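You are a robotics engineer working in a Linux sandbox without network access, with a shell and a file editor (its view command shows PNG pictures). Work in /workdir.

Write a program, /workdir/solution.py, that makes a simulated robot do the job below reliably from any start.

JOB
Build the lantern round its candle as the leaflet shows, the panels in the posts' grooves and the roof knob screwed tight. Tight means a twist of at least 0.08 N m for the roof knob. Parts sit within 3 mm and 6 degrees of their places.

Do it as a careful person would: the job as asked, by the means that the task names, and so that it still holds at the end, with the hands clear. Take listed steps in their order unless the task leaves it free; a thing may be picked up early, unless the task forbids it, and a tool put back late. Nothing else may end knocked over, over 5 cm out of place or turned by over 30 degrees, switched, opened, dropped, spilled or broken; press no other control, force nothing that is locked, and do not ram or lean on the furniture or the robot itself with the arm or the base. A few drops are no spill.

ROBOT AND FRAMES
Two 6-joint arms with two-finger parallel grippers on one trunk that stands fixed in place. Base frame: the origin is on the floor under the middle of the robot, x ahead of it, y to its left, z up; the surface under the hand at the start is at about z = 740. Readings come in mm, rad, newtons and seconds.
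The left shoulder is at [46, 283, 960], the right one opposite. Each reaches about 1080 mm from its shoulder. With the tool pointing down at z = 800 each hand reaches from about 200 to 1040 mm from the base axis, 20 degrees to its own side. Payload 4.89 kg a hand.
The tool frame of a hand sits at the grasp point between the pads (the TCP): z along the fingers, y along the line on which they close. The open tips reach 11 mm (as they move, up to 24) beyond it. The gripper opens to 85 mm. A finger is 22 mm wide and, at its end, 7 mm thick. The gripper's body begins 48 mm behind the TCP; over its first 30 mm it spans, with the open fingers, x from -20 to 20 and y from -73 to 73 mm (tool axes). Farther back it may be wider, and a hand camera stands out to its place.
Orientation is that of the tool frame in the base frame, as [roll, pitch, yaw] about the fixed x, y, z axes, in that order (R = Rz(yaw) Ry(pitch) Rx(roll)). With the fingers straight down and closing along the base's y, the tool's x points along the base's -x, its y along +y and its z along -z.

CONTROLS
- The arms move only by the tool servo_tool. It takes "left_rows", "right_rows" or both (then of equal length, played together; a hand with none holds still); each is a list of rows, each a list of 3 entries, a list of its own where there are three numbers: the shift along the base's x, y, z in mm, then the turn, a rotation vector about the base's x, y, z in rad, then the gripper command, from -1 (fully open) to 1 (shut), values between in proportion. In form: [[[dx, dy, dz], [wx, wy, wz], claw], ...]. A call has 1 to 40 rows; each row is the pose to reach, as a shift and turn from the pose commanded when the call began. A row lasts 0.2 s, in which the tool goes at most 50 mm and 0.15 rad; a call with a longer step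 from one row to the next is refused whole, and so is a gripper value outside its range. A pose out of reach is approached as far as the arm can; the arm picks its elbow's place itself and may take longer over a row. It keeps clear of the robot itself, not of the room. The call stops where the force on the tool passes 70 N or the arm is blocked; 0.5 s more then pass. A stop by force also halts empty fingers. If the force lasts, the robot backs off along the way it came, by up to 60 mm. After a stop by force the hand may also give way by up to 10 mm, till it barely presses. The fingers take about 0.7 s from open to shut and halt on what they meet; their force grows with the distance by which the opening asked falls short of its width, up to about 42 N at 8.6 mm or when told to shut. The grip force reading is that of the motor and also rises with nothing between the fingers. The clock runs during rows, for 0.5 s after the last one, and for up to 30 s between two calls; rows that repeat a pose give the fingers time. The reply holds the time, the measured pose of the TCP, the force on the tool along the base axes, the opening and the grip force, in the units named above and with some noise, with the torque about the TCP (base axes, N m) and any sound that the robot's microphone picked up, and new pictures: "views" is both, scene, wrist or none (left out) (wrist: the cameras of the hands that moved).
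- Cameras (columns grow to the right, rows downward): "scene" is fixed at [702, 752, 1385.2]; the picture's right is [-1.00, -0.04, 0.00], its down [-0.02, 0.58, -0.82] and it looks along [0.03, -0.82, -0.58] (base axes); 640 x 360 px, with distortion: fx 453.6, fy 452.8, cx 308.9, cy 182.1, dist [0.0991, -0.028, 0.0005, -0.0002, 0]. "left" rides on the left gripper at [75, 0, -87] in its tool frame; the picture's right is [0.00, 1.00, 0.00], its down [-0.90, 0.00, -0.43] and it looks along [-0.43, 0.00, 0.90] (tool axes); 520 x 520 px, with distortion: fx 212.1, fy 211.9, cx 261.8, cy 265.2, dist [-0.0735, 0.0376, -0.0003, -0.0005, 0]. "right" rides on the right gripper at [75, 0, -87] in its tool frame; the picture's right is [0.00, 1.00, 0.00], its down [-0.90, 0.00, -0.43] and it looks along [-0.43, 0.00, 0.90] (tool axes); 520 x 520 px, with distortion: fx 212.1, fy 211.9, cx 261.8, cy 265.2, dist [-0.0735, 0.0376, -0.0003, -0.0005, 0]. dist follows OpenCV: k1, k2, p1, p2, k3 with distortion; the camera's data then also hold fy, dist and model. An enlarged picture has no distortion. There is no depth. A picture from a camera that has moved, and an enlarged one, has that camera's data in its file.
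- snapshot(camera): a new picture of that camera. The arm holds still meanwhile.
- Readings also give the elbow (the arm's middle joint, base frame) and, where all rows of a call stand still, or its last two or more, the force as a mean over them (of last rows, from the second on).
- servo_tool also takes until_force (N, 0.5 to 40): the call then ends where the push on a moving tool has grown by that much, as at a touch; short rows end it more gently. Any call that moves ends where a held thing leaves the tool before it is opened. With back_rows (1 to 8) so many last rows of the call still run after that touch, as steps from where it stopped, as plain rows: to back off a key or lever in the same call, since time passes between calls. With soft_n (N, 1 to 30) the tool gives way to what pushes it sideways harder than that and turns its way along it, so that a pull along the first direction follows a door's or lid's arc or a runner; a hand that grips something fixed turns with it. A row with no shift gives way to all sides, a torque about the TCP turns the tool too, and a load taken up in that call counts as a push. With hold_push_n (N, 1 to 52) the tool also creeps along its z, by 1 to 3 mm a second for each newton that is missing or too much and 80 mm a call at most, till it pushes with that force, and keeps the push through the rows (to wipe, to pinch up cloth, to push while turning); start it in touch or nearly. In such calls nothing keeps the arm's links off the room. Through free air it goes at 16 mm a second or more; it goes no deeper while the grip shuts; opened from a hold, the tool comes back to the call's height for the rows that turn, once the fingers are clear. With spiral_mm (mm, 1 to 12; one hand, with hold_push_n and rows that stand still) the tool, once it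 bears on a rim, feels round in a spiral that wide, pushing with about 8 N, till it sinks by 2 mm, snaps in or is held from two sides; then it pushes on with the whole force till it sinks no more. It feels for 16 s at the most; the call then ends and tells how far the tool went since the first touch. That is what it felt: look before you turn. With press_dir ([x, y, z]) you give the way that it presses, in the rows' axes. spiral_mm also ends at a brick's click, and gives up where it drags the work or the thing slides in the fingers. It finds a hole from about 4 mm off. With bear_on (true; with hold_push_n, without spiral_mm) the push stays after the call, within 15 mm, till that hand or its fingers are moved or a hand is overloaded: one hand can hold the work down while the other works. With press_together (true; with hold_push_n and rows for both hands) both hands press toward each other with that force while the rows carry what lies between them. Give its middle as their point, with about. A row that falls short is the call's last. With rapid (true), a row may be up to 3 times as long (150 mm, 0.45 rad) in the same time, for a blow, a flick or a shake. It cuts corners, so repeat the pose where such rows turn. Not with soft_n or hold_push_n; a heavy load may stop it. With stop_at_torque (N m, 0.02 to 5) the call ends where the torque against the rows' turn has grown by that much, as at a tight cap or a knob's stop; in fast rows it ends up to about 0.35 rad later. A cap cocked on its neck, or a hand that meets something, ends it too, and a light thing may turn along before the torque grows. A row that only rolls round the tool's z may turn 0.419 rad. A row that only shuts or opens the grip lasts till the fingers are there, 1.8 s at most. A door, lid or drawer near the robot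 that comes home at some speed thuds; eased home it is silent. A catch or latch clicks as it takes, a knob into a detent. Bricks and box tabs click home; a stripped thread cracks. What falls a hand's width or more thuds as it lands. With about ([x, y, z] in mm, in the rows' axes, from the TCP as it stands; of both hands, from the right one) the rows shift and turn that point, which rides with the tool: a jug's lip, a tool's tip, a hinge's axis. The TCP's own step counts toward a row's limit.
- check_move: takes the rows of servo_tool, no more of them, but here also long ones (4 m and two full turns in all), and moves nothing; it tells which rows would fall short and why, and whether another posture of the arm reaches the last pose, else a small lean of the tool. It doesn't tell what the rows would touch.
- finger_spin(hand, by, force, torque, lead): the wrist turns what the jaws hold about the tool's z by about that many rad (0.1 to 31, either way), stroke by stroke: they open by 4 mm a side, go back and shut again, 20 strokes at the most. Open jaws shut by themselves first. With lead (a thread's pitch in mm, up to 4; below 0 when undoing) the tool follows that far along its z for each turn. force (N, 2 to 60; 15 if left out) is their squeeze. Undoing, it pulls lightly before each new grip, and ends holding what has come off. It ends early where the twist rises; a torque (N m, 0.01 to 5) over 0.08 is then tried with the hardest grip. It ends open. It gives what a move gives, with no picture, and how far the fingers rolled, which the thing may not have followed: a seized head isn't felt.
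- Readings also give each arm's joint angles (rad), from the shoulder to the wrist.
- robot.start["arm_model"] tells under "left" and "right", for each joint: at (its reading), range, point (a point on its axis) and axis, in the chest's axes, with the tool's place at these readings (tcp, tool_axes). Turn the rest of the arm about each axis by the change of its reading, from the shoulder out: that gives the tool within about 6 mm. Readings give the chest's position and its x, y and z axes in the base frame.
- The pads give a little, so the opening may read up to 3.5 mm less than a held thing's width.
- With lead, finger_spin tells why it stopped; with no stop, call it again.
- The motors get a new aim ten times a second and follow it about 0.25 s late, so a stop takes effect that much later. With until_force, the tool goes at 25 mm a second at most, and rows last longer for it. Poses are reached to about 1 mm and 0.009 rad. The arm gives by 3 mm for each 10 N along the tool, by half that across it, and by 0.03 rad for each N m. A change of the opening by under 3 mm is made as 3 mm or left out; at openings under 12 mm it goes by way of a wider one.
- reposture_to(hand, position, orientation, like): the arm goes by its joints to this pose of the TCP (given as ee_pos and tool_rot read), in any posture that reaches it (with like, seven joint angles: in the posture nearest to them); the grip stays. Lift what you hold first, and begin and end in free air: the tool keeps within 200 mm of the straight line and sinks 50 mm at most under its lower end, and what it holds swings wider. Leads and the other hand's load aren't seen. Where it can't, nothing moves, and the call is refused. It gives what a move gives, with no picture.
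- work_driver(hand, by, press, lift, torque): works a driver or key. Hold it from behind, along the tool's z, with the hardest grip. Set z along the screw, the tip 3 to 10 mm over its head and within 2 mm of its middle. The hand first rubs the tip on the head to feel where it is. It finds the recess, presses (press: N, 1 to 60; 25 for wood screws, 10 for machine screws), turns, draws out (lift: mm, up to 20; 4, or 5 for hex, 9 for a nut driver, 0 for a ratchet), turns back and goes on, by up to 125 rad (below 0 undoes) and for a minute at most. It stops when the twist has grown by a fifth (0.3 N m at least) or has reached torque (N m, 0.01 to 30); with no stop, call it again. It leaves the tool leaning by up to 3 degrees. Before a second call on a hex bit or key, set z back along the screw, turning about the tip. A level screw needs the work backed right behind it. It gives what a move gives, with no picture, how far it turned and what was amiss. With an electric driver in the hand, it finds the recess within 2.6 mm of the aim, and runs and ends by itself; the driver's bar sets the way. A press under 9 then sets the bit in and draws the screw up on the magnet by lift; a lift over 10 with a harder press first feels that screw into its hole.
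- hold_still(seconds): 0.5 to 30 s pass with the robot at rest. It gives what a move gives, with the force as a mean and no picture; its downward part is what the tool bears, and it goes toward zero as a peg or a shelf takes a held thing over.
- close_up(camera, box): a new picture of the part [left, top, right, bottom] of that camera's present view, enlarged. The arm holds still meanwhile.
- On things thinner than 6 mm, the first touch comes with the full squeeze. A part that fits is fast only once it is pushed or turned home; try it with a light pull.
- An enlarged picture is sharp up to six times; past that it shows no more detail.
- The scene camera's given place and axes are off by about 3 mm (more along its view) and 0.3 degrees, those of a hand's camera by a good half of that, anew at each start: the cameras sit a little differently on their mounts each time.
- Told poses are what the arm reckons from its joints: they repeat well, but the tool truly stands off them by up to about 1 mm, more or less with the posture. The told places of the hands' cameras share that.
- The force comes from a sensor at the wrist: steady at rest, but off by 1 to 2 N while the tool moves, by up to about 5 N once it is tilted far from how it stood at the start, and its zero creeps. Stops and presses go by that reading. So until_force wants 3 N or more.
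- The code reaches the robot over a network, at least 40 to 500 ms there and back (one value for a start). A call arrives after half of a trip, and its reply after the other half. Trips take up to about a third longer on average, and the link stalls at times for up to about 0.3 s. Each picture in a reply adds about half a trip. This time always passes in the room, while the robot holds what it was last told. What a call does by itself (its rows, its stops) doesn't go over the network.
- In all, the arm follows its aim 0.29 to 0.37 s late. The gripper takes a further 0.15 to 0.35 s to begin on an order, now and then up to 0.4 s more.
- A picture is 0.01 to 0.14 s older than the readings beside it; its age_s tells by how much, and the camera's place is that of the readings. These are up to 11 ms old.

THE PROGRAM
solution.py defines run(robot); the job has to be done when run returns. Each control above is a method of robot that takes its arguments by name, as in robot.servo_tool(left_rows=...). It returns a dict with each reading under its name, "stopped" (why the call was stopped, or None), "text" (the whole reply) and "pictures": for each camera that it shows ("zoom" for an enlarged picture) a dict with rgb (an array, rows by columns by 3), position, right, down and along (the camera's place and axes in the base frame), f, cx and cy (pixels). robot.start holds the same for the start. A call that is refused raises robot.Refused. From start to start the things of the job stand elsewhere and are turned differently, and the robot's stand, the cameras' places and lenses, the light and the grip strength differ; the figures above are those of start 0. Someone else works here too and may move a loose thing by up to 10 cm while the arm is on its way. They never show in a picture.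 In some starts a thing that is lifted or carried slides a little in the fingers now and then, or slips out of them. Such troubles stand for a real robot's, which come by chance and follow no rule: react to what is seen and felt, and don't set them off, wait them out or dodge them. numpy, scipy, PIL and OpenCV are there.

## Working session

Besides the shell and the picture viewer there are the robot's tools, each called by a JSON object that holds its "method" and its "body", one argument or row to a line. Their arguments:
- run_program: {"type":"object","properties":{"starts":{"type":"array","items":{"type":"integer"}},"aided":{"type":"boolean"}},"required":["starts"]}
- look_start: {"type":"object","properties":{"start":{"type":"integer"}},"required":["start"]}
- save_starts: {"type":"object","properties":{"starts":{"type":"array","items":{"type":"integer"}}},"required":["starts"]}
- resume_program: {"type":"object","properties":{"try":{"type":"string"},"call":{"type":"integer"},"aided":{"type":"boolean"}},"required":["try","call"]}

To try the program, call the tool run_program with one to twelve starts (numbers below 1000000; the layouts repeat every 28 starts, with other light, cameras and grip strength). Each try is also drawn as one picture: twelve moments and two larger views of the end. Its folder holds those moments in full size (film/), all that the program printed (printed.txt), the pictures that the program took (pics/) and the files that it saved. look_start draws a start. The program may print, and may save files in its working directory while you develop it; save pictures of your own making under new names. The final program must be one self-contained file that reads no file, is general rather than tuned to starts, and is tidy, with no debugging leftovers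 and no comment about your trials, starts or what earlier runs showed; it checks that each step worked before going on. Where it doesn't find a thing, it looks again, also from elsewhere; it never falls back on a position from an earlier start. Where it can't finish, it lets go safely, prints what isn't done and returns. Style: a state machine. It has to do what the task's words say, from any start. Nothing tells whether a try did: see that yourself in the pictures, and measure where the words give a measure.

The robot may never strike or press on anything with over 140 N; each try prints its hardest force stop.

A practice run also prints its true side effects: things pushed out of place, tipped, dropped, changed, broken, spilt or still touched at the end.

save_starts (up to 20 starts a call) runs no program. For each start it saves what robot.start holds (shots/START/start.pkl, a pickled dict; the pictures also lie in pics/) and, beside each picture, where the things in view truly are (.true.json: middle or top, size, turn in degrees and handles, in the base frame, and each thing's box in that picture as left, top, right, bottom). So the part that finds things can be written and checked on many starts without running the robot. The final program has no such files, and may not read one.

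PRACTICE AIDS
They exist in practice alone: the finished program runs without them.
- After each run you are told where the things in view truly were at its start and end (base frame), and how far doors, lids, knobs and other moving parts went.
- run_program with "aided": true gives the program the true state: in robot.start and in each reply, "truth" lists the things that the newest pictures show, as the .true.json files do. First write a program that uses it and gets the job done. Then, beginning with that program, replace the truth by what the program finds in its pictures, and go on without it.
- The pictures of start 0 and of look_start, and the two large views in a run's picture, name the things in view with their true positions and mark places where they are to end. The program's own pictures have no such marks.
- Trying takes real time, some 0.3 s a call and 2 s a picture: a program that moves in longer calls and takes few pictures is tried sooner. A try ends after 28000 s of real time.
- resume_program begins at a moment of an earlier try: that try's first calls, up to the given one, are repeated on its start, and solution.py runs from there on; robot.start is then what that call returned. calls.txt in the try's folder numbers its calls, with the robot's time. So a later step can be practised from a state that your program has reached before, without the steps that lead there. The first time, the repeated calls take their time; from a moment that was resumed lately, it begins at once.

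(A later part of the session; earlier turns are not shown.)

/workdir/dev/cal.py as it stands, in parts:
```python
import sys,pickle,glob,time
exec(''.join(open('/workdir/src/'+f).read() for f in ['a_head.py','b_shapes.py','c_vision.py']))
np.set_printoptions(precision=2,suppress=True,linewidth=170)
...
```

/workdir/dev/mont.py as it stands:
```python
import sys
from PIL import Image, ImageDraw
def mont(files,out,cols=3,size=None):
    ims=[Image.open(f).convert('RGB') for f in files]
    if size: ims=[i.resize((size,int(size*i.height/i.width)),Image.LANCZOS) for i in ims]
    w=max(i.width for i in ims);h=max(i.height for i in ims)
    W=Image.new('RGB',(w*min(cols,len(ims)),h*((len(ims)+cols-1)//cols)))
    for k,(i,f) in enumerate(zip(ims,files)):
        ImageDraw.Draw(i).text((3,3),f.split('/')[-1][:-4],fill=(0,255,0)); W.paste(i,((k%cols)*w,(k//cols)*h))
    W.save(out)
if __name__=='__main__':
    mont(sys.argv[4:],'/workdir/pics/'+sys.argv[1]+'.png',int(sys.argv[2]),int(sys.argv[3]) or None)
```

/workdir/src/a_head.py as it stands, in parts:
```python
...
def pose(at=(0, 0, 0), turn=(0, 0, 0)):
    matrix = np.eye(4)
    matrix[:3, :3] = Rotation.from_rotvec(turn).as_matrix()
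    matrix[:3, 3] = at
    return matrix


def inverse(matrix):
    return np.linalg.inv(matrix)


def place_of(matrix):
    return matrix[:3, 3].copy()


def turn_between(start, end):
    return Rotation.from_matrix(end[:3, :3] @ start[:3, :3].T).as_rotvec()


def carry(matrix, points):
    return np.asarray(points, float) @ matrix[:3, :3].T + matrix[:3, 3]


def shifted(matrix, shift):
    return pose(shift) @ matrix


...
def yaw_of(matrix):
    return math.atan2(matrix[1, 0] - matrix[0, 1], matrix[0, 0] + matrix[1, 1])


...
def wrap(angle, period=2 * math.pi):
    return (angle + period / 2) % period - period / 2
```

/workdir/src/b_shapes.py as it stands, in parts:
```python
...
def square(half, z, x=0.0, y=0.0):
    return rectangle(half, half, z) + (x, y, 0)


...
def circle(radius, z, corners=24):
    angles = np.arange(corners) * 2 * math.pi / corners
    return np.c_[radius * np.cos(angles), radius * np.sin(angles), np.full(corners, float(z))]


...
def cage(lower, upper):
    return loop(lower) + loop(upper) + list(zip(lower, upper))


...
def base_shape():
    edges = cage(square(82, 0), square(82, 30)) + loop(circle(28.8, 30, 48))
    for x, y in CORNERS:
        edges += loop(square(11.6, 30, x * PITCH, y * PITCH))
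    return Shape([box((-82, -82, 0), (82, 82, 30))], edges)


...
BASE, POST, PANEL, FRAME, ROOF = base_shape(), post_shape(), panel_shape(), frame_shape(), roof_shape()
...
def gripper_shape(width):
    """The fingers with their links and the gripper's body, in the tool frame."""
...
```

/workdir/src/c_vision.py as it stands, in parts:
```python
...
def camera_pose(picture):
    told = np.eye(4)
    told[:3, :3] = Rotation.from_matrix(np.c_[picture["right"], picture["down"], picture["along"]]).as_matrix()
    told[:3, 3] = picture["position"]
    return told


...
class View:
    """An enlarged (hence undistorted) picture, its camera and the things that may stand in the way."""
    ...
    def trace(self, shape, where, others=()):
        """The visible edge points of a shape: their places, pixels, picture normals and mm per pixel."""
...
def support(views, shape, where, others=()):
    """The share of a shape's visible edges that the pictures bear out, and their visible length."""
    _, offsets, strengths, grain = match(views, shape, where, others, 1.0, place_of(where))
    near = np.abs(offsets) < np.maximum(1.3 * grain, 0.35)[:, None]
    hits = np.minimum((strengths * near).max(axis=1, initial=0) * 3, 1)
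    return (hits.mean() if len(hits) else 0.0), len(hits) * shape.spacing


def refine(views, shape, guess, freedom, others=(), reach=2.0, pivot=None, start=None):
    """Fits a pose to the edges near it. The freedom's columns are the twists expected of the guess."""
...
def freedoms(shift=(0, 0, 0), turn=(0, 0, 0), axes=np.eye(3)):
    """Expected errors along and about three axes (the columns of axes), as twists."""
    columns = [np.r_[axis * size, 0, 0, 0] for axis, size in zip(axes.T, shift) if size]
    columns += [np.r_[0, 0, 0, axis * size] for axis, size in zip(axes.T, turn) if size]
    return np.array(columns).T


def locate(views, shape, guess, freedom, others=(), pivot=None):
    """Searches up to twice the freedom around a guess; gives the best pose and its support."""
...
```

View /workdir/pics/m2.png

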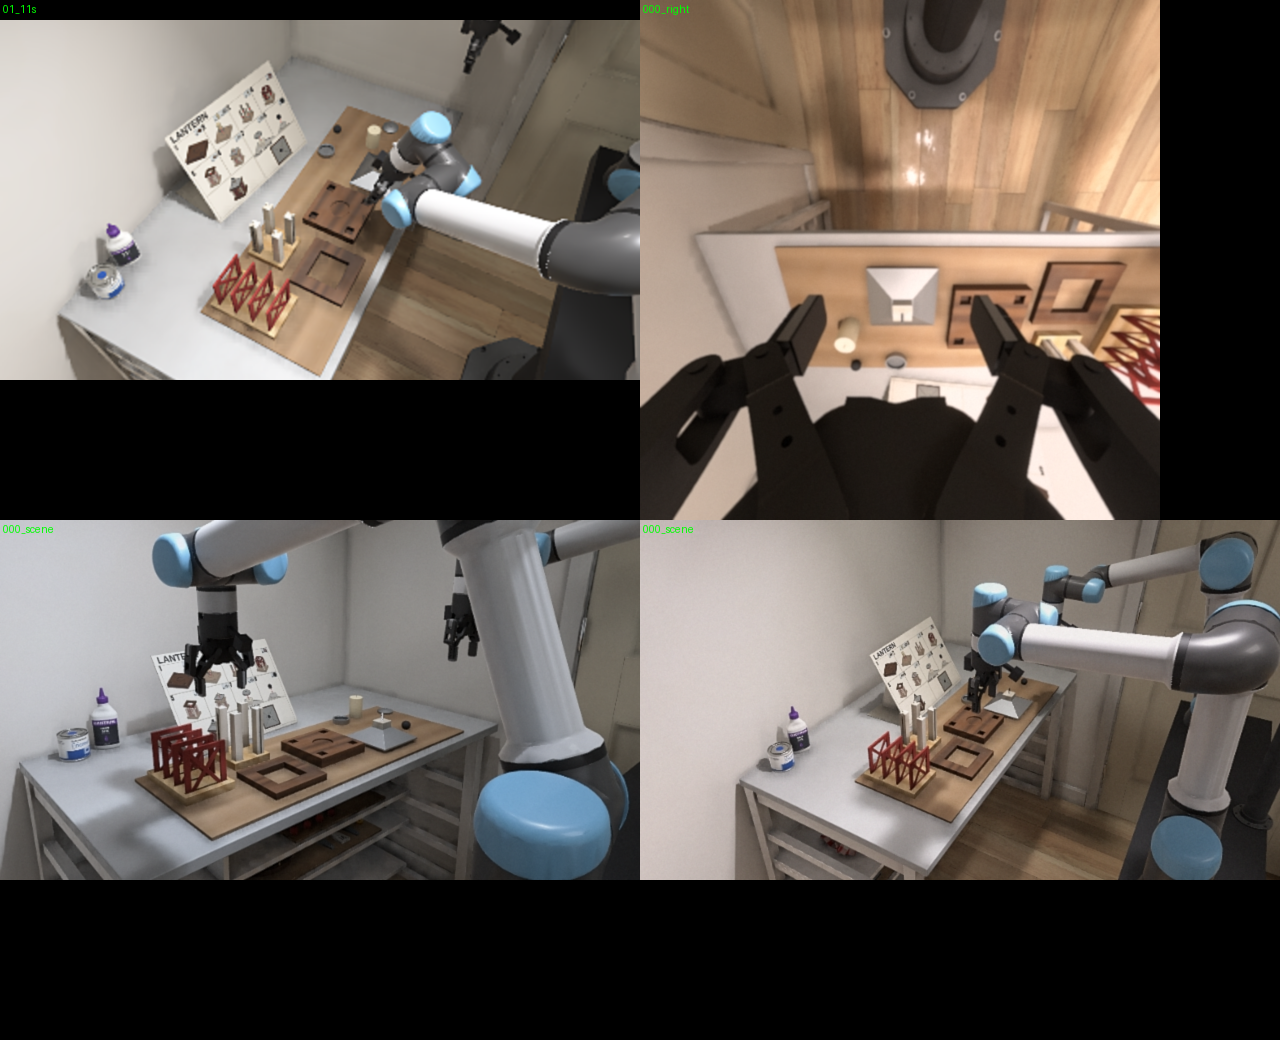

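```bash
cd /workdir/src; python3 - <<'E'
import re
s=open('b_shapes.py').read()
s=s.replace("cage(square(82, 0), square(82, 30))","cage(square(82, 1.2), square(82, 30))").replace("square(11.6, 30,","square(11.5, 30,")
open('b_shapes.py','w').write(s)
E
cat > d_arm.py <<'E'

# ---------------------------------------------------------------------------------------------
# The arms
# ---------------------------------------------------------------------------------------------

OPEN = 85.0
CAMERA_MOUNT = np.eye(4)
CAMERA_MOUNT[:3] = ((0, -0.9028, -0.4301, 75), (1, 0, 0, 0), (0, -0.4301, 0.9028, -87))
CAMERA_MOUNT[:3, :3] = Rotation.from_matrix(CAMERA_MOUNT[:3, :3]).as_matrix()


def tool_pose(at, yaw=0.0, lean=0.0, roll=0.0):
    """Fingers down; the yaw turns them, the lean tips them away from the camera, the roll to a side."""
    return pose(at, yaw * Z) @ pose(turn=(math.pi - lean) * Y) @ pose(turn=roll * X)


class Hand:
    """One arm with its gripper and camera."""

    def __init__(self, robot, side):
        self.robot, self.side, self.sign = robot, side, 1 if side == "left" else -1
        self.lens = robot.start["pictures"][side]
        self.mount_error = np.eye(4)    # how the camera truly sits, in its own frame
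        self.offset = np.zeros(3)       # brings this arm's reckoning in line with the other's
        self.drift = np.zeros(3)        # the camera's reckoning less the tool's
        self.claw = -1.0
        self.read(robot.start)
        self.drift = place_of(camera_pose(self.lens) @ inverse(CAMERA_MOUNT)) - place_of(self.told)

    def read(self, reply):
        def reading(name):
            return np.array(reply[f"{self.side}_{name}"], float)

        self.told = pose(reading("ee_pos"), Rotation.from_euler("xyz", reading("tool_rot")).as_rotvec())
        self.force, self.torque = reading("wrist_force"), reading("ft_torque")
        self.width, self.squeeze = float(reading("grip_width")), float(reading("finger_force"))
        self.joints = np.delete(reading("joint angles"), 2)
        self.stopped, self.text = reply["stopped"], reply["text"]

    @property
    def tool(self):
        return shifted(self.told, self.drift + self.offset)

    def play(self, steps, **options):
        """Runs rows of (shift, turn) from the pose now commanded."""
        rows = [[[float(v) for v in shift], [float(v) for v in turn], self.claw] for shift, turn in steps]
        self.read(self.robot.servo_tool(**{self.side + "_rows": rows}, **options))

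    def shift(self, shift, turn=(0, 0, 0), step=40.0, rest=1, **options):
        shift, turn = np.asarray(shift, float), np.asarray(turn, float)
        count = min(38, math.ceil(max(np.linalg.norm(shift) / step, np.linalg.norm(turn) / 0.14, 1)))
        shares = [k / count for k in range(1, count + 1)] + [1] * rest
        self.play([(shift * share, turn * share) for share in shares], **options)

    def move(self, goal, **options):
        self.shift(place_of(goal) - place_of(self.tool), turn_between(self.tool, goal), **options)

    def settle(self, goal, within=0.35, tries=4):
        """Goes to a pose near by, and makes up for what the arm falls short or over."""
        for _ in range(tries):
            miss = np.linalg.norm((place_of(goal) - place_of(self.tool)) * (1, 1, 0.4))
            if miss < within and np.linalg.norm(turn_between(self.tool, goal)) < 0.004:
                break
            self.move(goal)

    def jaws(self, width):
        self.claw = float(np.clip(1 - 2 * width / OPEN, -1, 1))
        self.shift((0, 0, 0))

    def look(self, points, margin=5.0):
        """An enlarged picture that takes in these points."""
        local = carry(inverse(self.tool @ CAMERA_MOUNT @ self.mount_error), np.reshape(points, (-1, 3)))
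        depth = np.maximum(local[:, 2:], 20.0)
        flat = np.r_[(local[:, :2] - margin) / depth, (local[:, :2] + margin) / depth].clip(-1.3, 1.3)
        pixels = vec(self.lens["cx"], self.lens["cy"]) + self.lens["f"] * flat
        size = self.lens["rgb"].shape[0]
        half = np.clip(np.ptp(pixels, axis=0).max() / 2, size / 12, size / 2)
        middle = np.clip((pixels.min(axis=0) + pixels.max(axis=0)) / 2, half, size - half)
        corners = [int(round(v)) for v in np.r_[middle - half, middle + half]]
        picture = self.robot.close_up(camera=self.side, box=corners)["pictures"]["zoom"]
        tool = camera_pose(picture) @ inverse(CAMERA_MOUNT)
        self.drift += 0.5 * (place_of(tool) - place_of(self.told) - self.drift)
        tool = shifted(tool, self.offset)
        view = View(picture, tool @ CAMERA_MOUNT @ self.mount_error, [(gripper_shape(self.width), tool)])
        view.tool = tool
        return view

    def facing(self, point, distance, yaw=0.0, lean=0.0):
        """The tool pose that puts a point on the camera's axis."""
        tool = tool_pose((0, 0, 0), yaw, lean)
        return shifted(tool, point - carry(tool @ CAMERA_MOUNT, distance * Z))

E
cd ../dev; cat > dbg.py <<'E'

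# ---- development hooks ----
import pickle, time
np.set_printoptions(precision=2,suppress=True,linewidth=200)
NPIC=[0]
def fmt(T): return f'{place_of(T)} yaw {yaw_of(T)/DEG:.2f} tilt {T[:2,2]/DEG}'
def draw(view,items,name):
    im=cv2.resize(view.rgb.astype('u1'),None,fx=1.5,fy=1.5,interpolation=cv2.INTER_CUBIC)
    for k,(sh,w) in enumerate(items):
        for u,v in view.trace(sh,w,[i for i in items if i[1] is not w])[1]: cv2.circle(im,(int((1.5*u+.25)*16),int((1.5*v+.25)*16)),12,[(0,255,0),(0,255,255),(255,255,0),(255,0,255)][k%4],-1,cv2.LINE_AA,4)
    NPIC[0]+=1
    cv2.imwrite(f'v{NPIC[0]:03d}_{name}.png',im[...,::-1])
_read=Hand.read
def read(self,reply):
    _read(self,reply); self.time=reply.get('time_s')
    extra=[l for l in reply['text'].split('\n') if l and not l.startswith(('left_','right_','time_s','chest','left joints','right joints','stops so'))]
    if extra and not getattr(Hand,'quiet',0): print('      >>',self.time,extra)
Hand.read=read
def show(H,t=''): print(f'{t:14s} t{H.time} p{place_of(H.tool)} r{turn_between(tool_pose((0,0,0)),H.tool)/DEG} F{H.force} T{H.torque} w{H.width} g{H.squeeze}',H.stopped or '')
def truth(H,name=None):
    r=H.robot.snapshot(camera=H.side)
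    for t in r.get('truth',[]):
        if name is None or name in t['name']: print('    TRUE',t['name'],t['centre'],t['yaw'],t['tilt'],t['foot_top_z'])
def calibrate(H,base):
    from scipy.optimize import least_squares
    data=[]
    for yaw,lean,dist in [(0,-15,290),(0,15,300),(-H.sign*90,0,300),(H.sign*80,-30,290)]:
        g=H.facing(carry(base,(0,0,30)),dist,yaw*DEG,lean*DEG); g[2,3]=max(g[2,3],935)
        H.move(g); v=H.look(carry(base,BASE.corners))
        w,s=locate([v],BASE,base,freedoms((3,3,1.5),(0,0,.02)));w=refine([v],BASE,w,freedoms((3,3,3),(.003,.003,.02)))
        data.append((v.camera,inverse(v.camera)@w))
    def res(x):
        B=pose(x[6:9]+carry(base,(0,0,30)),(0,0,x[9]));m=pose(x[:3],x[3:6]);o=[x[:3]/1.8,x[3:6]/.003]
        for C,rel in data:
            e=C@m@rel@pose((0,0,30));o+=[(place_of(e)-place_of(B))/vec(.25,.25,.45),turn_between(B,e)/vec(.004,.004,.001)]
        return np.concatenate(o)
    r=least_squares(res,np.zeros(10));x=r.x;print('mount',x[:3],x[3:6]/DEG,'base',x[6:9],x[9]/DEG,'rms',r.fun.std())
    H.mount_error=pose(x[:3],x[3:6]);H.offset=-x[6:9]
    return pose(place_of(base),(0,0,x[9]))
E
cat > x3.py <<'E'
def run(robot):
    L=Hand(robot,'left'); R=Hand(robot,'right')
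    R.move(tool_pose((480,-290,1050)))
    base=calibrate(L,pose((775,35,749)))
    print('cal',repr(L.mount_error[:3,3]),turn_between(np.eye(4),L.mount_error)*1000,L.offset)
    jobs=[((852,197),180,(1,1),0),((852,263),-90,(-1,1),0),((918,197),-90,(-1,-1),90),((918,263),0,(1,-1),90)]
    posts=[]
    for n,(xy,yaw,c,turn) in enumerate(jobs):
        P=pose((*xy,753),(0,0,yaw*DEG)); gy=-turn*DEG; lean=10*DEG
        L.claw=1-2*45/85
        L.move(tool_pose((*xy,960),gy,lean)); 
        L.move(tool_pose((*xy,935),gy,lean))
        v=L.look(carry(P,square(16,140)),10)
        P,s=locate([v],POST,P,freedoms((2,2,0.5),(0,0,.05)),pivot=carry(P,(0,0,140))); print('post',fmt(P),s); draw(v,[(POST,P)],'post')
        g=tool_pose(carry(P,(0,0,135)),gy+wrap(yaw_of(P),QUARTER),lean)
        L.move(g,step=15); L.settle(g); show(L,'at grasp')
        L.jaws(0); show(L,'shut'); rel=inverse(L.tool)@P
        L.shift((0,0,30),step=6,until_force=15); show(L,'lifted')
        L.shift((0,0,125)); 
        goal=base@pose((c[0]*58,c[1]*58,34),(0,0,(yaw+turn)*DEG))
        L.move(shifted(goal,(0,0,125))@inverse(rel)); L.move(goal@inverse(rel)); show(L,'hover')
        v1=L.look(carry(L.tool@rel,POST.corners),15)
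        for it in range(3):
            v=L.look(carry(goal,square(30,0)))
            W0=v.tool@rel
            b,sb=locate([v],BASE,base,freedoms((1,1,0)),[(POST,W0)])
            if it==0:
                W=refine([v1,v],POST,W0,freedoms((1.5,.7,1.5),(.005,.02,.005),v.tool[:3,:3]),pivot=place_of(v.tool),reach=3); draw(v1,[(POST,W),(BASE,b)],'held')
            else: W=refine([v],POST,W0,freedoms((.5,.5,0)),pivot=place_of(v.tool))
            rel=inverse(v.tool)@W
            goal=b@pose((c[0]*58,c[1]*58,34),(0,0,(yaw+turn)*DEG))
            print('  base',place_of(b),sb,'held moved',place_of(W)-place_of(W0),turn_between(W0,W)/DEG,support([v],POST,W),'err',place_of(W)-place_of(goal),turn_between(goal,W)/DEG)
            draw(v,[(POST,W),(BASE,b)],'hover')
            if np.linalg.norm((place_of(W)-place_of(goal))[:2])<.25: break
            L.settle(shifted(L.tool,np.zeros(3))@inverse(v.tool)@goal@inverse(rel),.25)
        for k in range(4):
            L.shift((0,0,-7),step=1.5,until_force=5); show(L,'down'); print('      foot',place_of(L.tool@rel)-place_of(goal)+[0,0,4])
            if L.stopped: break
        L.shift((0,0,0),rest=2); show(L,'still')
        v=L.look(carry(goal,square(30,0))); draw(v,[(POST,v.tool@rel),(BASE,b)],'down')
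        if place_of(L.tool@rel)[2]>776:
            L.shift((0,0,0),hold_push_n=10,spiral_mm=3,press_dir=[0,0,-1]); show(L,'spiral'); print('      foot',place_of(L.tool@rel)-place_of(goal)+[0,0,4])
        L.shift((0,0,-8),step=1,until_force=22); show(L,'push'); print('      foot',place_of(L.tool@rel)-place_of(goal)+[0,0,4])
        L.shift((0,0,8),step=1,until_force=30); show(L,'pull'); print('      foot',place_of(L.tool@rel)-place_of(goal)+[0,0,4])
        L.shift((0,0,-10),step=1,until_force=5); show(L,'back'); print('      foot',place_of(L.tool@rel)-place_of(goal)+[0,0,4])
        W=L.tool@rel
        L.jaws(45); show(L,'open'); L.shift((0,0,50))
        v=L.look(carry(W,square(16,140)),10)
        W=pose(place_of(W),(0,0,yaw_of(W)))
        P,s=locate([v],POST,W,freedoms((2,2,0.5),(0,0,.05)),pivot=carry(W,(0,0,140))); print('placed',fmt(P),s); draw(v,[(POST,P)],'placed')
    truth(L,'post')
E
cat > build.sh <<'E'
#!/bin/bash
cd /workdir; cat src/[a-z]_*.py > solution.py; for f in "$@"; do cat dev/$f >> solution.py; done; python3 -m py_compile solution.py
E
chmod +x build.sh; ./build.sh dbg.py x3.py
```

```text
(no output)
```

{"method": "run_program", "body": {
  "starts": [6],
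  "aided": true
}}

```text
start 6: the program ran to its end; ended at 302 s after 164 calls; force stops 0; side effects: none; picture: runs/008_start6/film.png
truly, at the start (base frame, mm): candle dish middle [924.0, -171.0, 757.0], turned 127.0 degrees; pillar candle middle [804.0, -276.0, 787.0], turned -65.0 degrees; corner post middle [852.0, 263.0, 823.0], turned -90.0 degrees; crossed panel middle [770.0, 400.0, 810.0], turned -90.0 degrees; corner post middle [852.0, 197.0, 823.0], turned -180.0 degrees; crossed panel middle [820.0, 400.0, 810.0], turned -90.0 degrees; corner post middle [918.0, 263.0, 823.0], turned 0.0 degrees; crossed panel middle [870.0, 400.0, 810.0], turned -90.0 degrees; corner post middle [918.0, 197.0, 823.0], turned -90.0 degrees; crossed panel middle [920.0, 400.0, 810.0], turned -90.0 degrees; top frame middle [718.0, 227.0, 758.0], turned -90.0 degrees; lantern roof middle [725.0, -155.0, 792.0], turned -90.0 degrees; cupola dome middle [780.0, -376.0, 756.0], turned 52.0 degrees; roof knob middle [935.0, -276.0, 762.0], turned 1.0 degrees; lantern base middle [775.0, 35.0, 764.0], turned -90.0 degrees; lantern work board middle [785.0, 35.0, 754.0], turned -90.0 degrees
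truly, at the end (base frame, mm): candle dish middle [924.0, -171.0, 757.0], turned 127.0 degrees; pillar candle middle [804.0, -276.0, 787.0], turned -65.0 degrees; corner post middle [693.0, 47.0, 831.0], turned -97.0 degrees; crossed panel middle [770.0, 400.0, 810.0], turned -90.0 degrees; corner post middle [808.0, 34.0, 831.0], turned 173.0 degrees; crossed panel middle [820.0, 400.0, 810.0], turned -90.0 degrees; corner post middle [909.0, -36.0, 760.0], turned 82.0 degrees; crossed panel middle [870.0, 400.0, 810.0], turned -90.0 degrees; corner post middle [714.0, -25.0, 849.0], turned 0.0 degrees; crossed panel middle [920.0, 400.0, 810.0], turned -90.0 degrees; top frame middle [718.0, 227.0, 758.0], turned -90.0 degrees; lantern roof middle [715.0, -171.0, 792.0], turned -97.0 degrees; cupola dome middle [780.0, -376.0, 756.0], turned 52.0 degrees; roof knob middle [935.0, -276.0, 762.0], turned 1.0 degrees; lantern base middle [744.0, -17.0, 764.0], turned -97.0 degrees; lantern work board middle [785.0, 35.0, 754.0], turned -90.0 degrees
 ] [0. 0. 0.] (np.float64(0.975609756097561), 574.0) err [-0.23 -0.16  0.3 ] [-0.05 -0.19 -0.11]
  base [775.04  35.7  749.  ] 0.21343058169040144 held moved [0.01 0.07 0.  ] [0. 0. 0.] (np.float64(0.9547038327526133), 574.0) err [ 0.12 -0.34  0.03] [-0.   -0.28 -0.15]
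down           t267.2 p[833.49 -22.65 913.02] r[-0.02 -9.91 -0.49] F[-0.4 -0.2  3.9] T[0.07 0.03 0.02] w21.9 g37.9 
      foot [-0.6  -0.6  -0.07]
      >> 268.9 ["stopped in row 4 (left hand): the force on the tool changed by as much as was asked; the commanded pose now lies on the row's line, as far along as the tool got"]
down           t268.9 p[833.59 -22.75 913.02] r[ 0.05 -9.91 -0.48] F[ 0.1 -0.1  0.3] T[ 0.01 -0.02  0.01] w21.9 g38.2 stopped in row 4 (left hand): the force on the tool changed by as much as was asked; the commanded pose now lies on the row's line, as far along as the tool got
      foot [-0.5  -0.55 -0.07]
still          t270.6 p[833.59 -22.75 913.02] r[ 0.05 -9.91 -0.48] F[ 0.  -0.1  0.3] T[ 0.03 -0.02  0.02] w21.9 g38.1 
      >> 288.8 ['the left tool went since the first touch: [-0.7, -2.3, -0.7]']
spiral         t288.8 p[833.07 -25.11 911.83] r[  0.47 -10.84  -1.35] F[2.5 1.8 7.4] T[ 0.14 -0.21  0.01] w21.9 g38.2 
      foot [ 1.16 -1.76 -1.25]
push           t291.6 p[832.87 -25.21 911.73] r[  0.24 -10.49  -0.18] F[ 1.7  2.9 20.9] T[0.29 0.02 0.  ] w21.9 g37.8 
      foot [ 0.13 -2.62 -1.36]
pull           t294.5 p[832.57 -25.21 911.73] r[  0.08 -10.49  -0.08] F[2.6 1.  7.4] T[ 0.17 -0.16  0.02] w21.9 g38.0 
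      foot [-0.17 -3.02 -1.36]
      >> 296.6 ["stopped in row 6 (left hand): the force on the tool changed by as much as was asked; the commanded pose now lies on the row's line, as far along as the tool got"]
back           t296.6 p[832.47 -25.11 911.93] r[  0.08 -10.49  -0.08] F[ 0.3 -0.4  0.5] T[0.08 0.04 0.  ] w21.9 g38.0 stopped in row 6 (left hand): the force on the tool changed by as much as was asked; the commanded pose now lies on the row's line, as far along as the tool got
      foot [-0.27 -2.92 -1.16]
open           t298.4 p[831.47 -25.71 911.53] r[ -0.21 -10.08  -0.11] F[ 0.  -0.5 -0.4] T[ 0.08 -0.02  0.02] w45.3 g0.1 
placed [834.21 -24.6  777.91] yaw 90.38 tilt [0. 0.] 0.37343404645492373
    TRUE corner post [693.0, 47.0, 831.0] -97.0 0 [761.0, 901.0]
    TRUE corner post [808.0, 34.0, 831.0] 173.0 0 [761.0, 901.0]
    TRUE corner post [909.0, -36.0, 760.0] 82.0 90 [749.0, 771.0]
    TRUE corner post [714.0, -25.0, 849.0] 0.0 0 [779.0, 919.0]
```

```bash
cd /workdir/runs/008_start6; grep -v ">> .*stopped in row" printed.txt | sed 's/stopped in row \([0-9]*\).*/STOP\1/; s/np.float64//' | cut -c1-200 | head -75; ls v*; python3 /workdir/dev/mont.py m1 4 480 v00[1-9]*.png v01[0-2]*.png
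```

```text
mount [-0.32  1.7   1.89] [-0.18 -0.02  0.07] base [ 1.03  0.52 -0.21] 0.01784120645594327 rms 0.6118079771527913
cal array([-0.32,  1.7 ,  1.89]) [-3.1  -0.39  1.21] [-1.03 -0.52  0.21]
post [852.14 197.24 752.55] yaw 179.81 tilt [0. 0.] 0.9607241987674073
at grasp       t32.3 p[851.37 196.79 887.31] r[-0.02 -9.45 -0.49] F[-0.2 -0.5  0.5] T[ 0.08 -0.02  0.01] w45.3 g0.0 
shut           t34.3 p[851.47 196.79 887.51] r[-0.01 -9.45 -0.37] F[ 0.1 -0.4  0.4] T[0.05 0.01 0.01] w21.9 g38.4 
lifted         t36.7 p[851.57 196.89 917.21] r[-0.01 -9.45 -0.37] F[ 0.2 -0.3 -0.3] T[0.04 0.02 0.01] w21.9 g37.6 
hover          t42.5 p[832.37  92.79 918.01] r[ 0.06 -9.4  -0.37] F[-0.1  0.   0.1] T[0.01 0.   0.02] w21.9 g38.4 
  base [774.72  35.04 749.  ] 0.9622641509433962 held moved [-0.12 -0.21  0.65] [0.03 0.13 0.07] ((0.9573400654933519), 576.0) err [-0.05  0.48  0.84] [ 0.13  0.17 -0.14]
  base [774.52  34.73 749.  ] 0.9 held moved [ 0.09 -0.    0.  ] [0. 0. 0.] ((0.9575617534832822), 576.0) err [ 0.5  -0.03 -0.27] [ 0.11  0.18 -0.11]
  base [774.7  34.6 749. ] 0.98 held moved [ 0.01 -0.    0.  ] [0. 0. 0.] ((0.961425002339825), 574.0) err [ 0.26 -0.38  0.44] [ 0.1   0.18 -0.14]
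down           t64.5 p[831.7   93.19 910.71] r[-0.35 -9.62 -0.35] F[-0.1  0.3  0.2] T[0.06 0.   0.02] w21.9 g38.2 
      foot [ 0.07  0.   -2.59]
down           t66.7 p[831.4   93.09 903.71] r[-0.35 -9.68 -0.35] F[0.3 0.2 0. ] T[ 0.07 -0.06  0.03] w21.9 g37.7 
      foot [-0.1  -0.1  -9.59]
down           t68.9 p[832.    93.49 896.91] r[-0.35 -9.62 -0.35] F[ 0.2  0.1 -0.2] T[0.03 0.03 0.02] w21.9 g37.4 
      foot [  0.37   0.3  -16.39]
down           t70.9 p[831.6   93.19 895.11] r[-0.35 -9.68 -0.35] F[0.4 0.4 0.6] T[ 0.05 -0.03  0.02] w21.9 g37.9 STOP5
      foot [  0.1    0.   -18.19]
still          t72.5 p[831.6   93.19 895.11] r[-0.35 -9.68 -0.35] F[0.3 0.  0.4] T[ 0.1  -0.02  0.03] w21.9 g37.7 
push           t76.0 p[831.88  93.03 895.17] r[-0.23 -9.68 -0.34] F[-1.2  0.6 14.3] T[0.15 0.2  0.02] w21.9 g37.9 
      foot [  0.39   0.12 -18.14]
pull           t78.8 p[831.58  93.03 895.27] r[-0.23 -9.85 -0.28] F[1.1 0.5 0.1] T[ 0.11 -0.05  0.03] w21.9 g37.9 
      foot [  0.5    0.12 -18.03]
back           t80.6 p[831.78  93.03 895.27] r[-0.35 -9.68 -0.35] F[0.5 0.2 0.8] T[ 0.1  -0.01  0.03] w21.9 g37.6 STOP5
      foot [  0.29  -0.15 -18.04]
open           t82.6 p[831.88  93.13 895.27] r[-0.35 -9.68 -0.35] F[ 0.1 -0.1  0.1] T[0.02 0.01 0.02] w45.3 g0.1 
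placed [832.79  92.91 760.48] yaw 179.66 tilt [0. 0.] 0.9593954161335917
post [852.03 263.03 752.49] yaw -90.08 tilt [0. 0.] 0.9384405020364496
at grasp       t97.0 p[852.38 262.54 887.52] r[ 0.21 -9.91  0.04] F[ 0.   0.1 -0.1] T[-0.03 -0.01 -0.01] w45.3 g0.1 
shut           t99.2 p[851.68 263.54 887.32] r[ 0.09 -9.91  0.03] F[ 0.1 -0.2 -0.4] T[ 0.04 -0.01  0.02] w21.9 g37.9 
lifted         t101.6 p[851.48 263.44 917.22] r[ 0.04 -9.91  0.04] F[ 0.2 -0.2 -0.3] T[0.06 0.03 0.  ] w21.9 g37.6 
hover          t108.1 p[716.58  94.04 918.12] r[ 0.04 -9.91  0.04] F[ 0.  -0.2 -0.5] T[ 0.04 -0.01  0.02] w21.9 g37.8 
  base [774.95  34.75 749.  ] 0.8660456281408523 held moved [-0.03  0.38  0.1 ] [-0.14  0.11 -0.08] ((0.9813084112149533), 214.0) err [-0.07  0.9   0.31] [-0.15  0.11 -0.19]
  base [775.05  34.89 749.  ] 0.9632437968313103 held moved [0.11 0.1  0.  ] [0. 0. 0.] ((1.0), 212.0) err [-0.    1.05 -0.85] [ 0.52 -0.1  -0.21]
  base [775.04  34.83 749.  ] 0.9202041272819043 held moved [-0.03  0.02  0.  ] [0. 0. 0.] ((0.9907407407407407), 216.0) err [-0.91  0.31 -0.04] [0.29 0.33 0.3 ]
down           t130.0 p[716.28  92.23 910.72] r[ 0.25 -9.97  0.51] F[ 0.6  0.1 -0.1] T[0.04 0.05 0.02] w21.9 g38.4 
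      foot [-0.21 -0.32 -3.  ]
down           t132.2 p[716.38  92.63 903.92] r[ 0.25 -9.97  0.51] F[ 0.  -0.3  0. ] T[ 0.05 -0.04  0.02] w21.9 g37.4 
      foot [-0.11  0.08 -9.8 ]
down           t134.4 p[716.58  92.43 896.62] r[ 0.25 -9.97  0.51] F[ 0.1  0.1 -0.4] T[-0.01  0.01  0.01] w21.9 g37.7 
      foot [  0.09  -0.12 -17.1 ]
down           t136.2 p[716.68  92.53 895.52] r[ 0.13 -9.97  0.5 ] F[-0.2 -0.2  0.4] T[ 0.04 -0.05  0.03] w21.9 g37.9 STOP4
      foot [  0.2   -0.29 -18.2 ]
still          t137.8 p[716.68  92.53 895.62] r[ 0.13 -9.97  0.5 ] F[-0.3  0.   0.2] T[ 0.01 -0.05  0.02] w21.9 g37.9 
push           t141.3 p[716.88  92.18 895.51] r[ 0.13 -9.97  0.5 ] F[-2.1  0.9 15.3] T[0.08 0.14 0.  ] w21.9 g38.0 
      foot [  0.4   -0.64 -18.21]
pull           t144.1 p[716.98  92.28 895.51] r[ 0.13 -9.97  0.5 ] F[-0.3 -0.3  0.4] T[ 0.03 -0.08  0.04] w21.9 g37.8 
      foot [  0.5   -0.54 -18.21]
back           t145.9 p[716.98  92.28 895.51] r[ 0.13 -9.97  0.5 ] F[-0.4 -0.5  0.4] T[ 0.06 -0.12  0.03] w21.9 g38.3 STOP5
      foot [  0.5   -0.54 -18.21]
open           t147.9 p[716.98  92.28 895.51] r[ 0.13 -9.97  0.5 ] F[-0.5 -0.4  0.1] T[ 0.06 -0.06  0.03] w45.3 g0.1 
placed [717.27  92.93 760.62] yaw -89.43 tilt [0. 0.] 0.8963421429543532
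post [918.15 196.19 751.92] yaw -90.11 tilt [0. 0.] 0.950275363903197
at grasp       t162.2 p[918.09 196.2  886.62] r[ -7.72  -7.85 -89.85] F[ 0.1  0.6 -0.6] T[-0.09  0.01  0.01] w45.3 g0.0 
shut           t164.2 p[917.89 196.7  886.92] r[ -7.99  -7.94 -89.85] F[-0.2  0.6 -0.6] T[-0.08 -0.03  0.01] w21.9 g37.8 
lifted         t166.7 p[917.89 196.7  917.12] r[ -7.99  -7.94 -89.85] F[-0.4  0.5 -1.1] T[-0.09 -0.06  0.02] w21.9 g37.7 
      >> 168.5 ['left hand out of reach, approached as far as the arm can: row 4 (row 4: joint 3 at its end (1 is at the shoulder); short by 29.0 mm and 0.0 rad)']
hover          t174.1 p[716.49 -22.5  917.92] r[-0.07 -9.91  0.25] F[ 0.2  0.2 -0.2] T[-0.01  0.03  0.01] w21.9 g37.9 
  base [777.01  36.51 749.  ] 0.0946880215894083 held moved [-0.16  0.63  0.91] [ 0.38 -0.1   0.13] ((0.9719626168224299), 214.0) err [-2.66  0.07  0.76] [0.4  0.17 0.41]
  base [776.51  36.28 749.  ] 0.1115015484121384 held moved [ 0.1  -0.01  0.  ] [0. 0. 0.] ((0.9904761904761905), 210.0) err [ 0.53 -0.83  0.44] [-0.03 -0.07 -0.09]
  base [775.11  36.49 749.  ] 0.11838813038154063 held moved [-0.01 -0.06  0.  ] [0. 0. 0.] ((0.9809523809523809), 210.0) err [1.35 0.8  0.81] [0.39 0.14 0.42]
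down           t192.1 p[716.96 -21.46 912.83] r[ -0.5  -10.08  -0.13] F[0.  0.  0.6] T[ 0.03 -0.01  0.  ] w21.9 g37.7 STOP6
      foot [ 0.13 -0.19 -0.27]
still          t193.7 p[716.96 -21.46 912.83] r[ -0.5  -10.08  -0.13] F[0.3 0.2 0.2] T[0.01 0.04 0.  ] w21.9 g37.5 
      >> 212.0 ['the left tool went since the first touch: [0.5, -2.7, -0.7]']
spiral         t212.0 p[717.73 -24.43 912.25] r[ -0.17 -10.48  -0.9 ] F[1.8 2.2 6.6] T[ 0.18 -0.11  0.02] w21.9 g38.4 
      foot [ 1.85 -2.26 -0.84]
push           t214.8 p[717.73 -24.53 912.15] r[ -0.35 -10.48  -0.35] F[-0.5  2.9 21.4] T[ 0.16  0.12 -0.01] w21.9 g38.4 
      foot [ 1.85 -2.88 -0.94]
pull           t217.6 p[717.73 -24.93 912.25] r[ -0.35 -10.48  -0.35] F[1.4 1.6 6.9] T[ 0.07 -0.06  0.01] w21.9 g37.6 
      foot [ 1.85 -3.28 -0.84]
back           t219.4 p[717.63 -24.73 912.35] r[ -0.41 -10.2   -0.35] F[0.5 0.3 1.2] T[-0.06 -0.01  0.  ] w21.9 g37.8 STOP5
      foot [ 1.07 -3.21 -0.75]
open           t221.2 p[717.43 -24.83 912.35] r[ -0.41 -10.2   -0.35] F[ 0.5  0.2 -0.2] T[-0.02  0.07 -0.01] w45.3 g0.1 
placed [714.26 -25.15 778.08] yaw -0.41 tilt [0. 0.] 0.9744480096993327
v001_post.png
v002_held.png
v003_hover.png
v004_hover.png
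v005_hover.png
v006_down.png
v007_placed.png
v008_post.png
v009_held.png
v010_hover.png
v011_hover.png
v012_hover.png
v013_down.png
v014_placed.png
v015_post.png
v016_held.png
v017_hover.png
v018_hover.png
v019_hover.png
v020_down.png
v021_placed.png
v022_post.png
v023_held.png
v024_hover.png
v025_hover.png
v026_hover.png
v027_down.png
v028_placed.png
```

View /workdir/pics/m1.png

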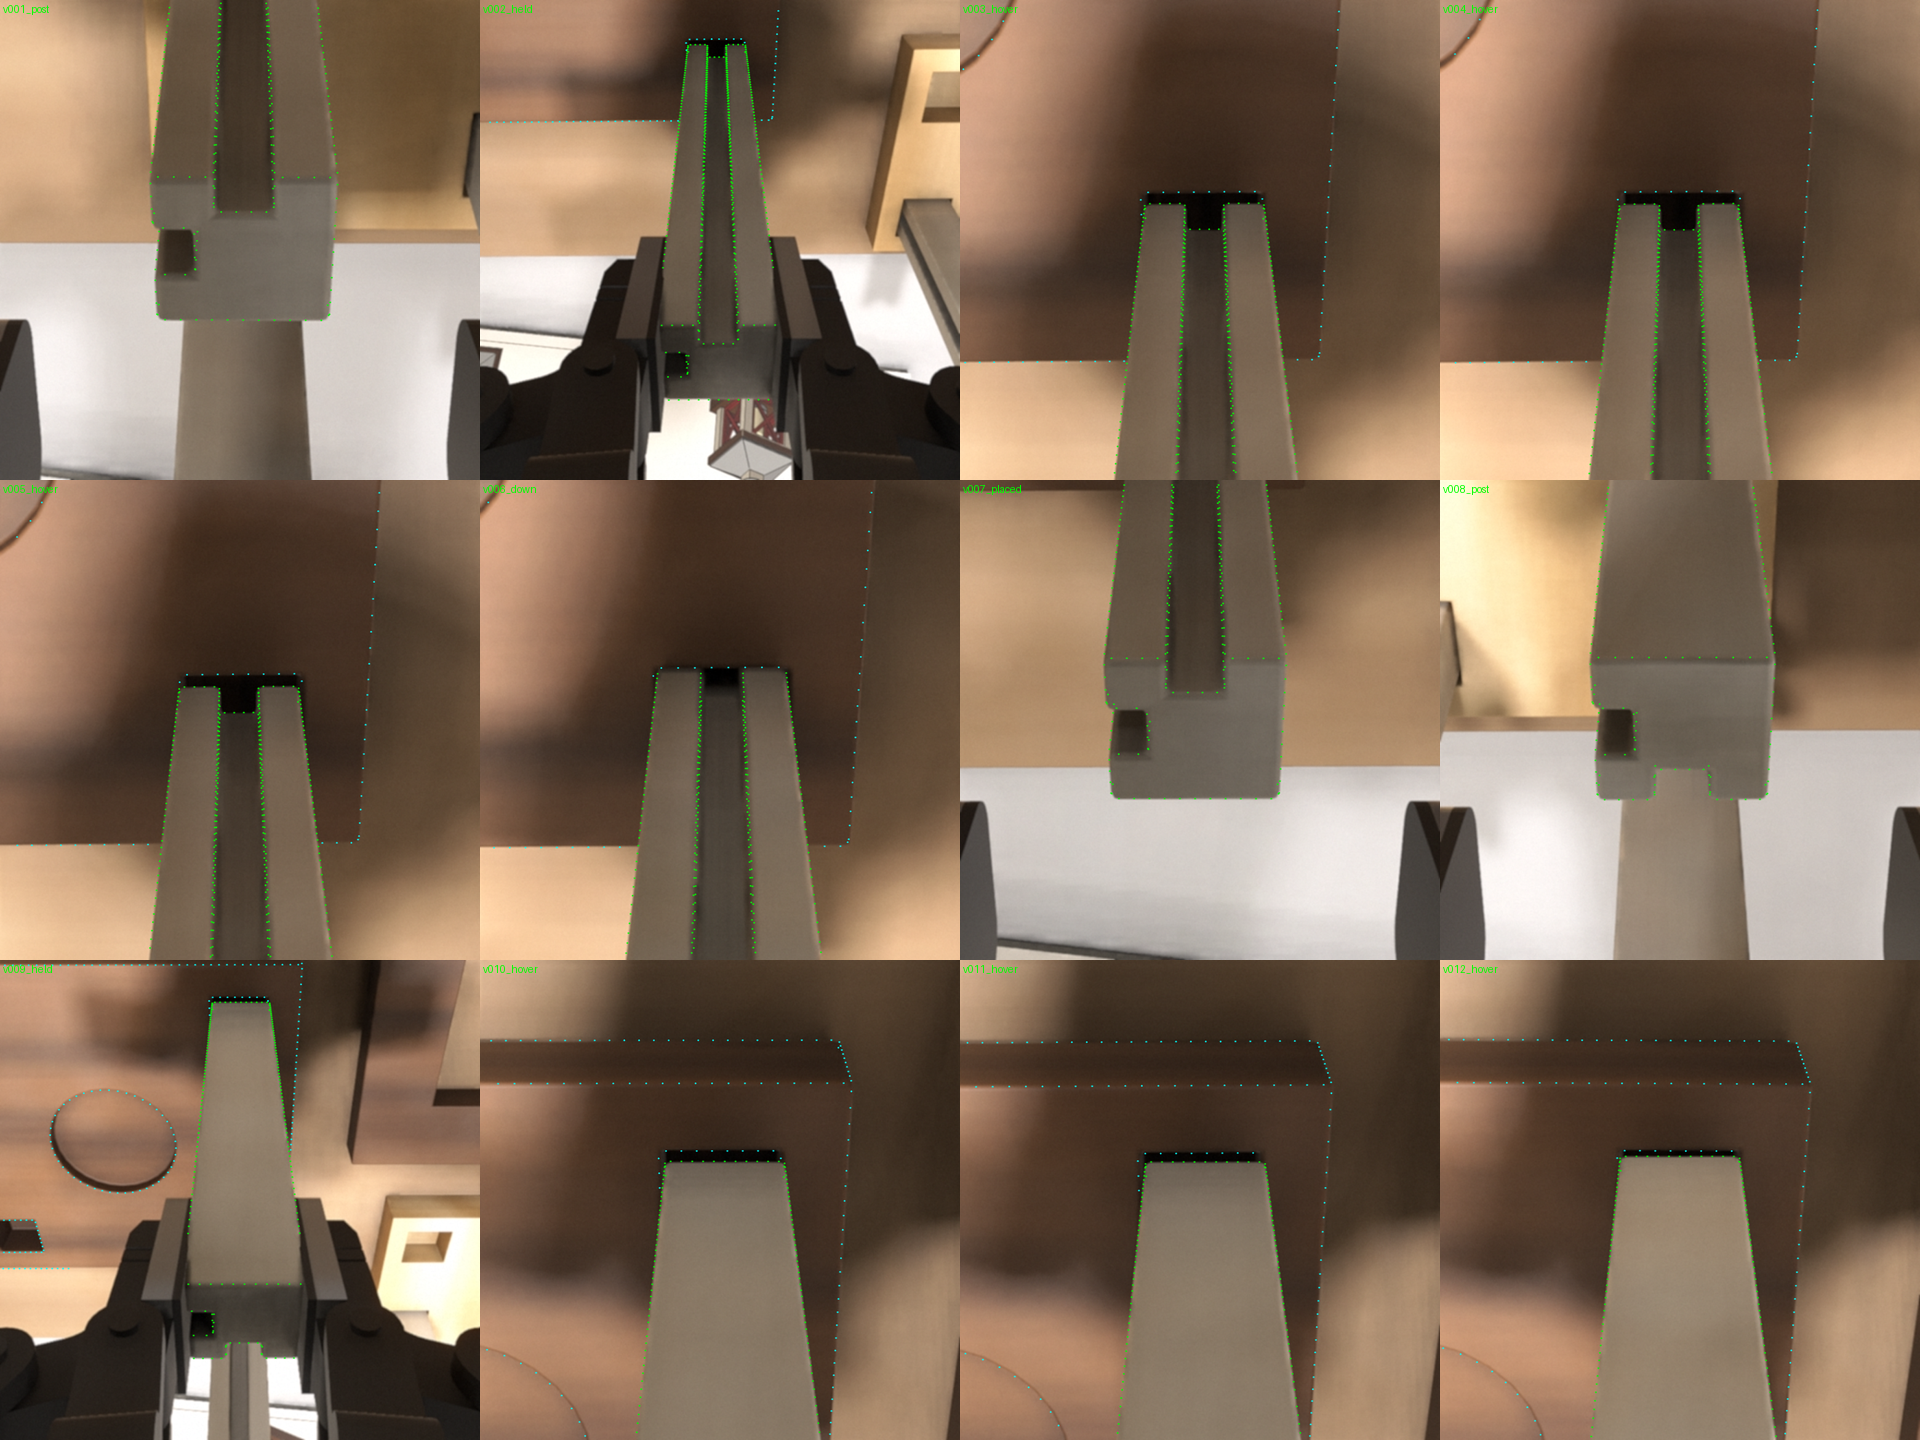

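```bash
cd /workdir/dev; python3 - <<'E'
s=open('dbg.py').read()
s=s.replace("'stops so'))]","'stops so','stopped in row'))]").replace("H.stopped or '')","(H.stopped or '')[:60].replace('(left hand)','').replace('(right hand)',''))")
open('dbg.py','w').write(s)
E
cat > x4.py <<'E'
def keep(v,name): pickle.dump((v.rgb.astype('u1'),v.camera,v.f,v.centre,v.tool),open(name+'.pkl','wb')); draw(v,[],name)
def run(robot):
    L=Hand(robot,'left'); R=Hand(robot,'right')
    T={t['name']:vec(*t['centre']) for t in robot.start['truth']}
    # frame
    c=T['top frame']; L.jaws(55)
    g=tool_pose((c[0],c[1]+60.6,749+22),0); L.move(shifted(g,(0,0,150))); L.move(g,step=20,until_force=15); show(L,'at frame')
    L.jaws(0); show(L,'shut'); F=pose((c[0],c[1],749)); rel=inverse(L.tool)@F
    L.shift((0,0,40),step=8); L.shift((0,0,0),rest=3); show(L,'lifted'); v=L.look(carry(L.tool@rel,FRAME.corners)); draw(v,[(FRAME,v.tool@rel)],'frame_held')
    L.move(tool_pose((600,200,1000))); L.move(tool_pose((600,120,1000),0,0,0)@pose(turn=(-65*DEG,0,0))); show(L,'tilted'); W=L.tool@rel; print(W)
    R.move(R.facing(place_of(W),300,90*DEG,55*DEG)); show(R,'looker')
    v=R.look(carry(W,FRAME.corners)); keep(v,'frame_under'); pickle.dump(W,open('frameW.pkl','wb'))
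    v=R.look(carry(W,square(20,0,58,-58))); keep(v,'frame_under2')
    R.move(tool_pose((520,-250,1000)))
    L.move(tool_pose((600,200,1000))); L.move(shifted(g,(0,0,30))); L.move(shifted(g,(0,0,-3)),step=3,until_force=5); L.jaws(55); L.shift((0,0,200))
    L.move(tool_pose((520,300,1000))); L.jaws(85)
    for name,shape,z,w,yaw in [('lantern roof',ROOF,749+44+22,60,0),('cupola dome',DOME,749+20,75,0),('roof knob',KNOB,749+24.5,50,0)]:
        c=T[name]; R.jaws(w); g=tool_pose((c[0],c[1],z),yaw*DEG); R.move(shifted(g,(0,0,150))); R.move(shifted(g,(0,0,30)));R.move(g,step=6,until_force=15); show(R,'at '+name)
        R.jaws(0); show(R,'shut'); rel=inverse(R.tool)@pose((c[0],c[1],749))
        R.shift((0,0,30),step=8); R.shift((0,0,0),rest=3); show(R,'lifted'); v=R.look(carry(R.tool@rel,shape.corners),15); draw(v,[(shape,v.tool@rel)],name.split()[1]+'_held')
        R.shift((0,0,120))
        R.move(tool_pose((600,-100,1000),0,0,0)@pose(turn=(65*DEG,0,0))); W=R.tool@rel
        L.move(L.facing(place_of(W),300 if shape is ROOF else 220,-90*DEG,55*DEG)); show(L,'looker')
        v=L.look(carry(W,shape.corners),8); keep(v,name.split()[1]+'_under'); pickle.dump(W,open(name.split()[1]+'W.pkl','wb'))
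        L.move(tool_pose((520,300,1000)))
        if shape is ROOF:
            R.move(shifted(g,(0,0,100)));R.move(shifted(g,(0,0,10)));R.move(shifted(g,(0,0,-3)),step=3,until_force=5); R.jaws(w); roof=R.tool@rel; R.shift((0,0,100))
        else:
            goal=roof@pose((0,0,90)); R.move(shifted(goal,(0,0,80))@inverse(rel)); R.settle(goal@inverse(rel))
            for it in range(2):
                v=R.look(carry(goal,box((-30,-30,-35),(30,30,20))))
                W,s=locate([v],shape,v.tool@rel,freedoms((1.5,1.5,0))); rel=inverse(v.tool)@W
                roof,s2=locate([v],ROOF,roof,freedoms((1.5,1.5,0)),[(shape,W)]); goal=roof@pose((0,0,90))
                print('err',place_of(W)-place_of(goal),s,s2); draw(v,[(shape,W),(ROOF,roof)],'hover')
                R.settle(shifted(R.tool,place_of(goal)-place_of(W)))
            R.shift((0,0,-35),step=2,until_force=5); show(R,'down'); print('   foot',place_of(R.tool@rel)-place_of(roof))
            if shape is DOME:
                R.jaws(w); R.shift((0,0,60)); v=R.look(carry(goal,box((-30,-30,-35),(30,30,20)))); keep(v,'dome_on'); R.shift((0,0,60))
            else:
                R.shift((0,0,0),rest=4,hold_push_n=5); show(R,'pressed'); print('   foot',place_of(R.tool@rel)-place_of(roof))
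                v=R.look(carry(goal,box((-30,-30,-35),(30,30,20)))); keep(v,'knob_on')
                for k in range(4):
                    R.read(robot.finger_spin(hand='right',by=12,force=20,torque=0.12,lead=1.5)); show(R,'spun'); print('   foot',place_of(R.tool@rel)-place_of(roof))
                    v=R.look(carry(goal,box((-30,-30,-35),(30,30,20)))); keep(v,'knob_spun')
                    truth(R,'roof')
                R.jaws(60); R.shift((0,0,80))
    v=R.look(carry(roof,ROOF.corners)); keep(v,'end')
    R.move(tool_pose((800,-100,1100),0,25*DEG)); v=R.look([(1000,-300,740),(1200,300,1000),(1000,300,740)]); keep(v,'leaflet')
    truth(R,'o')
E
./build.sh dbg.py x4.py
```

```text
(no output)
```

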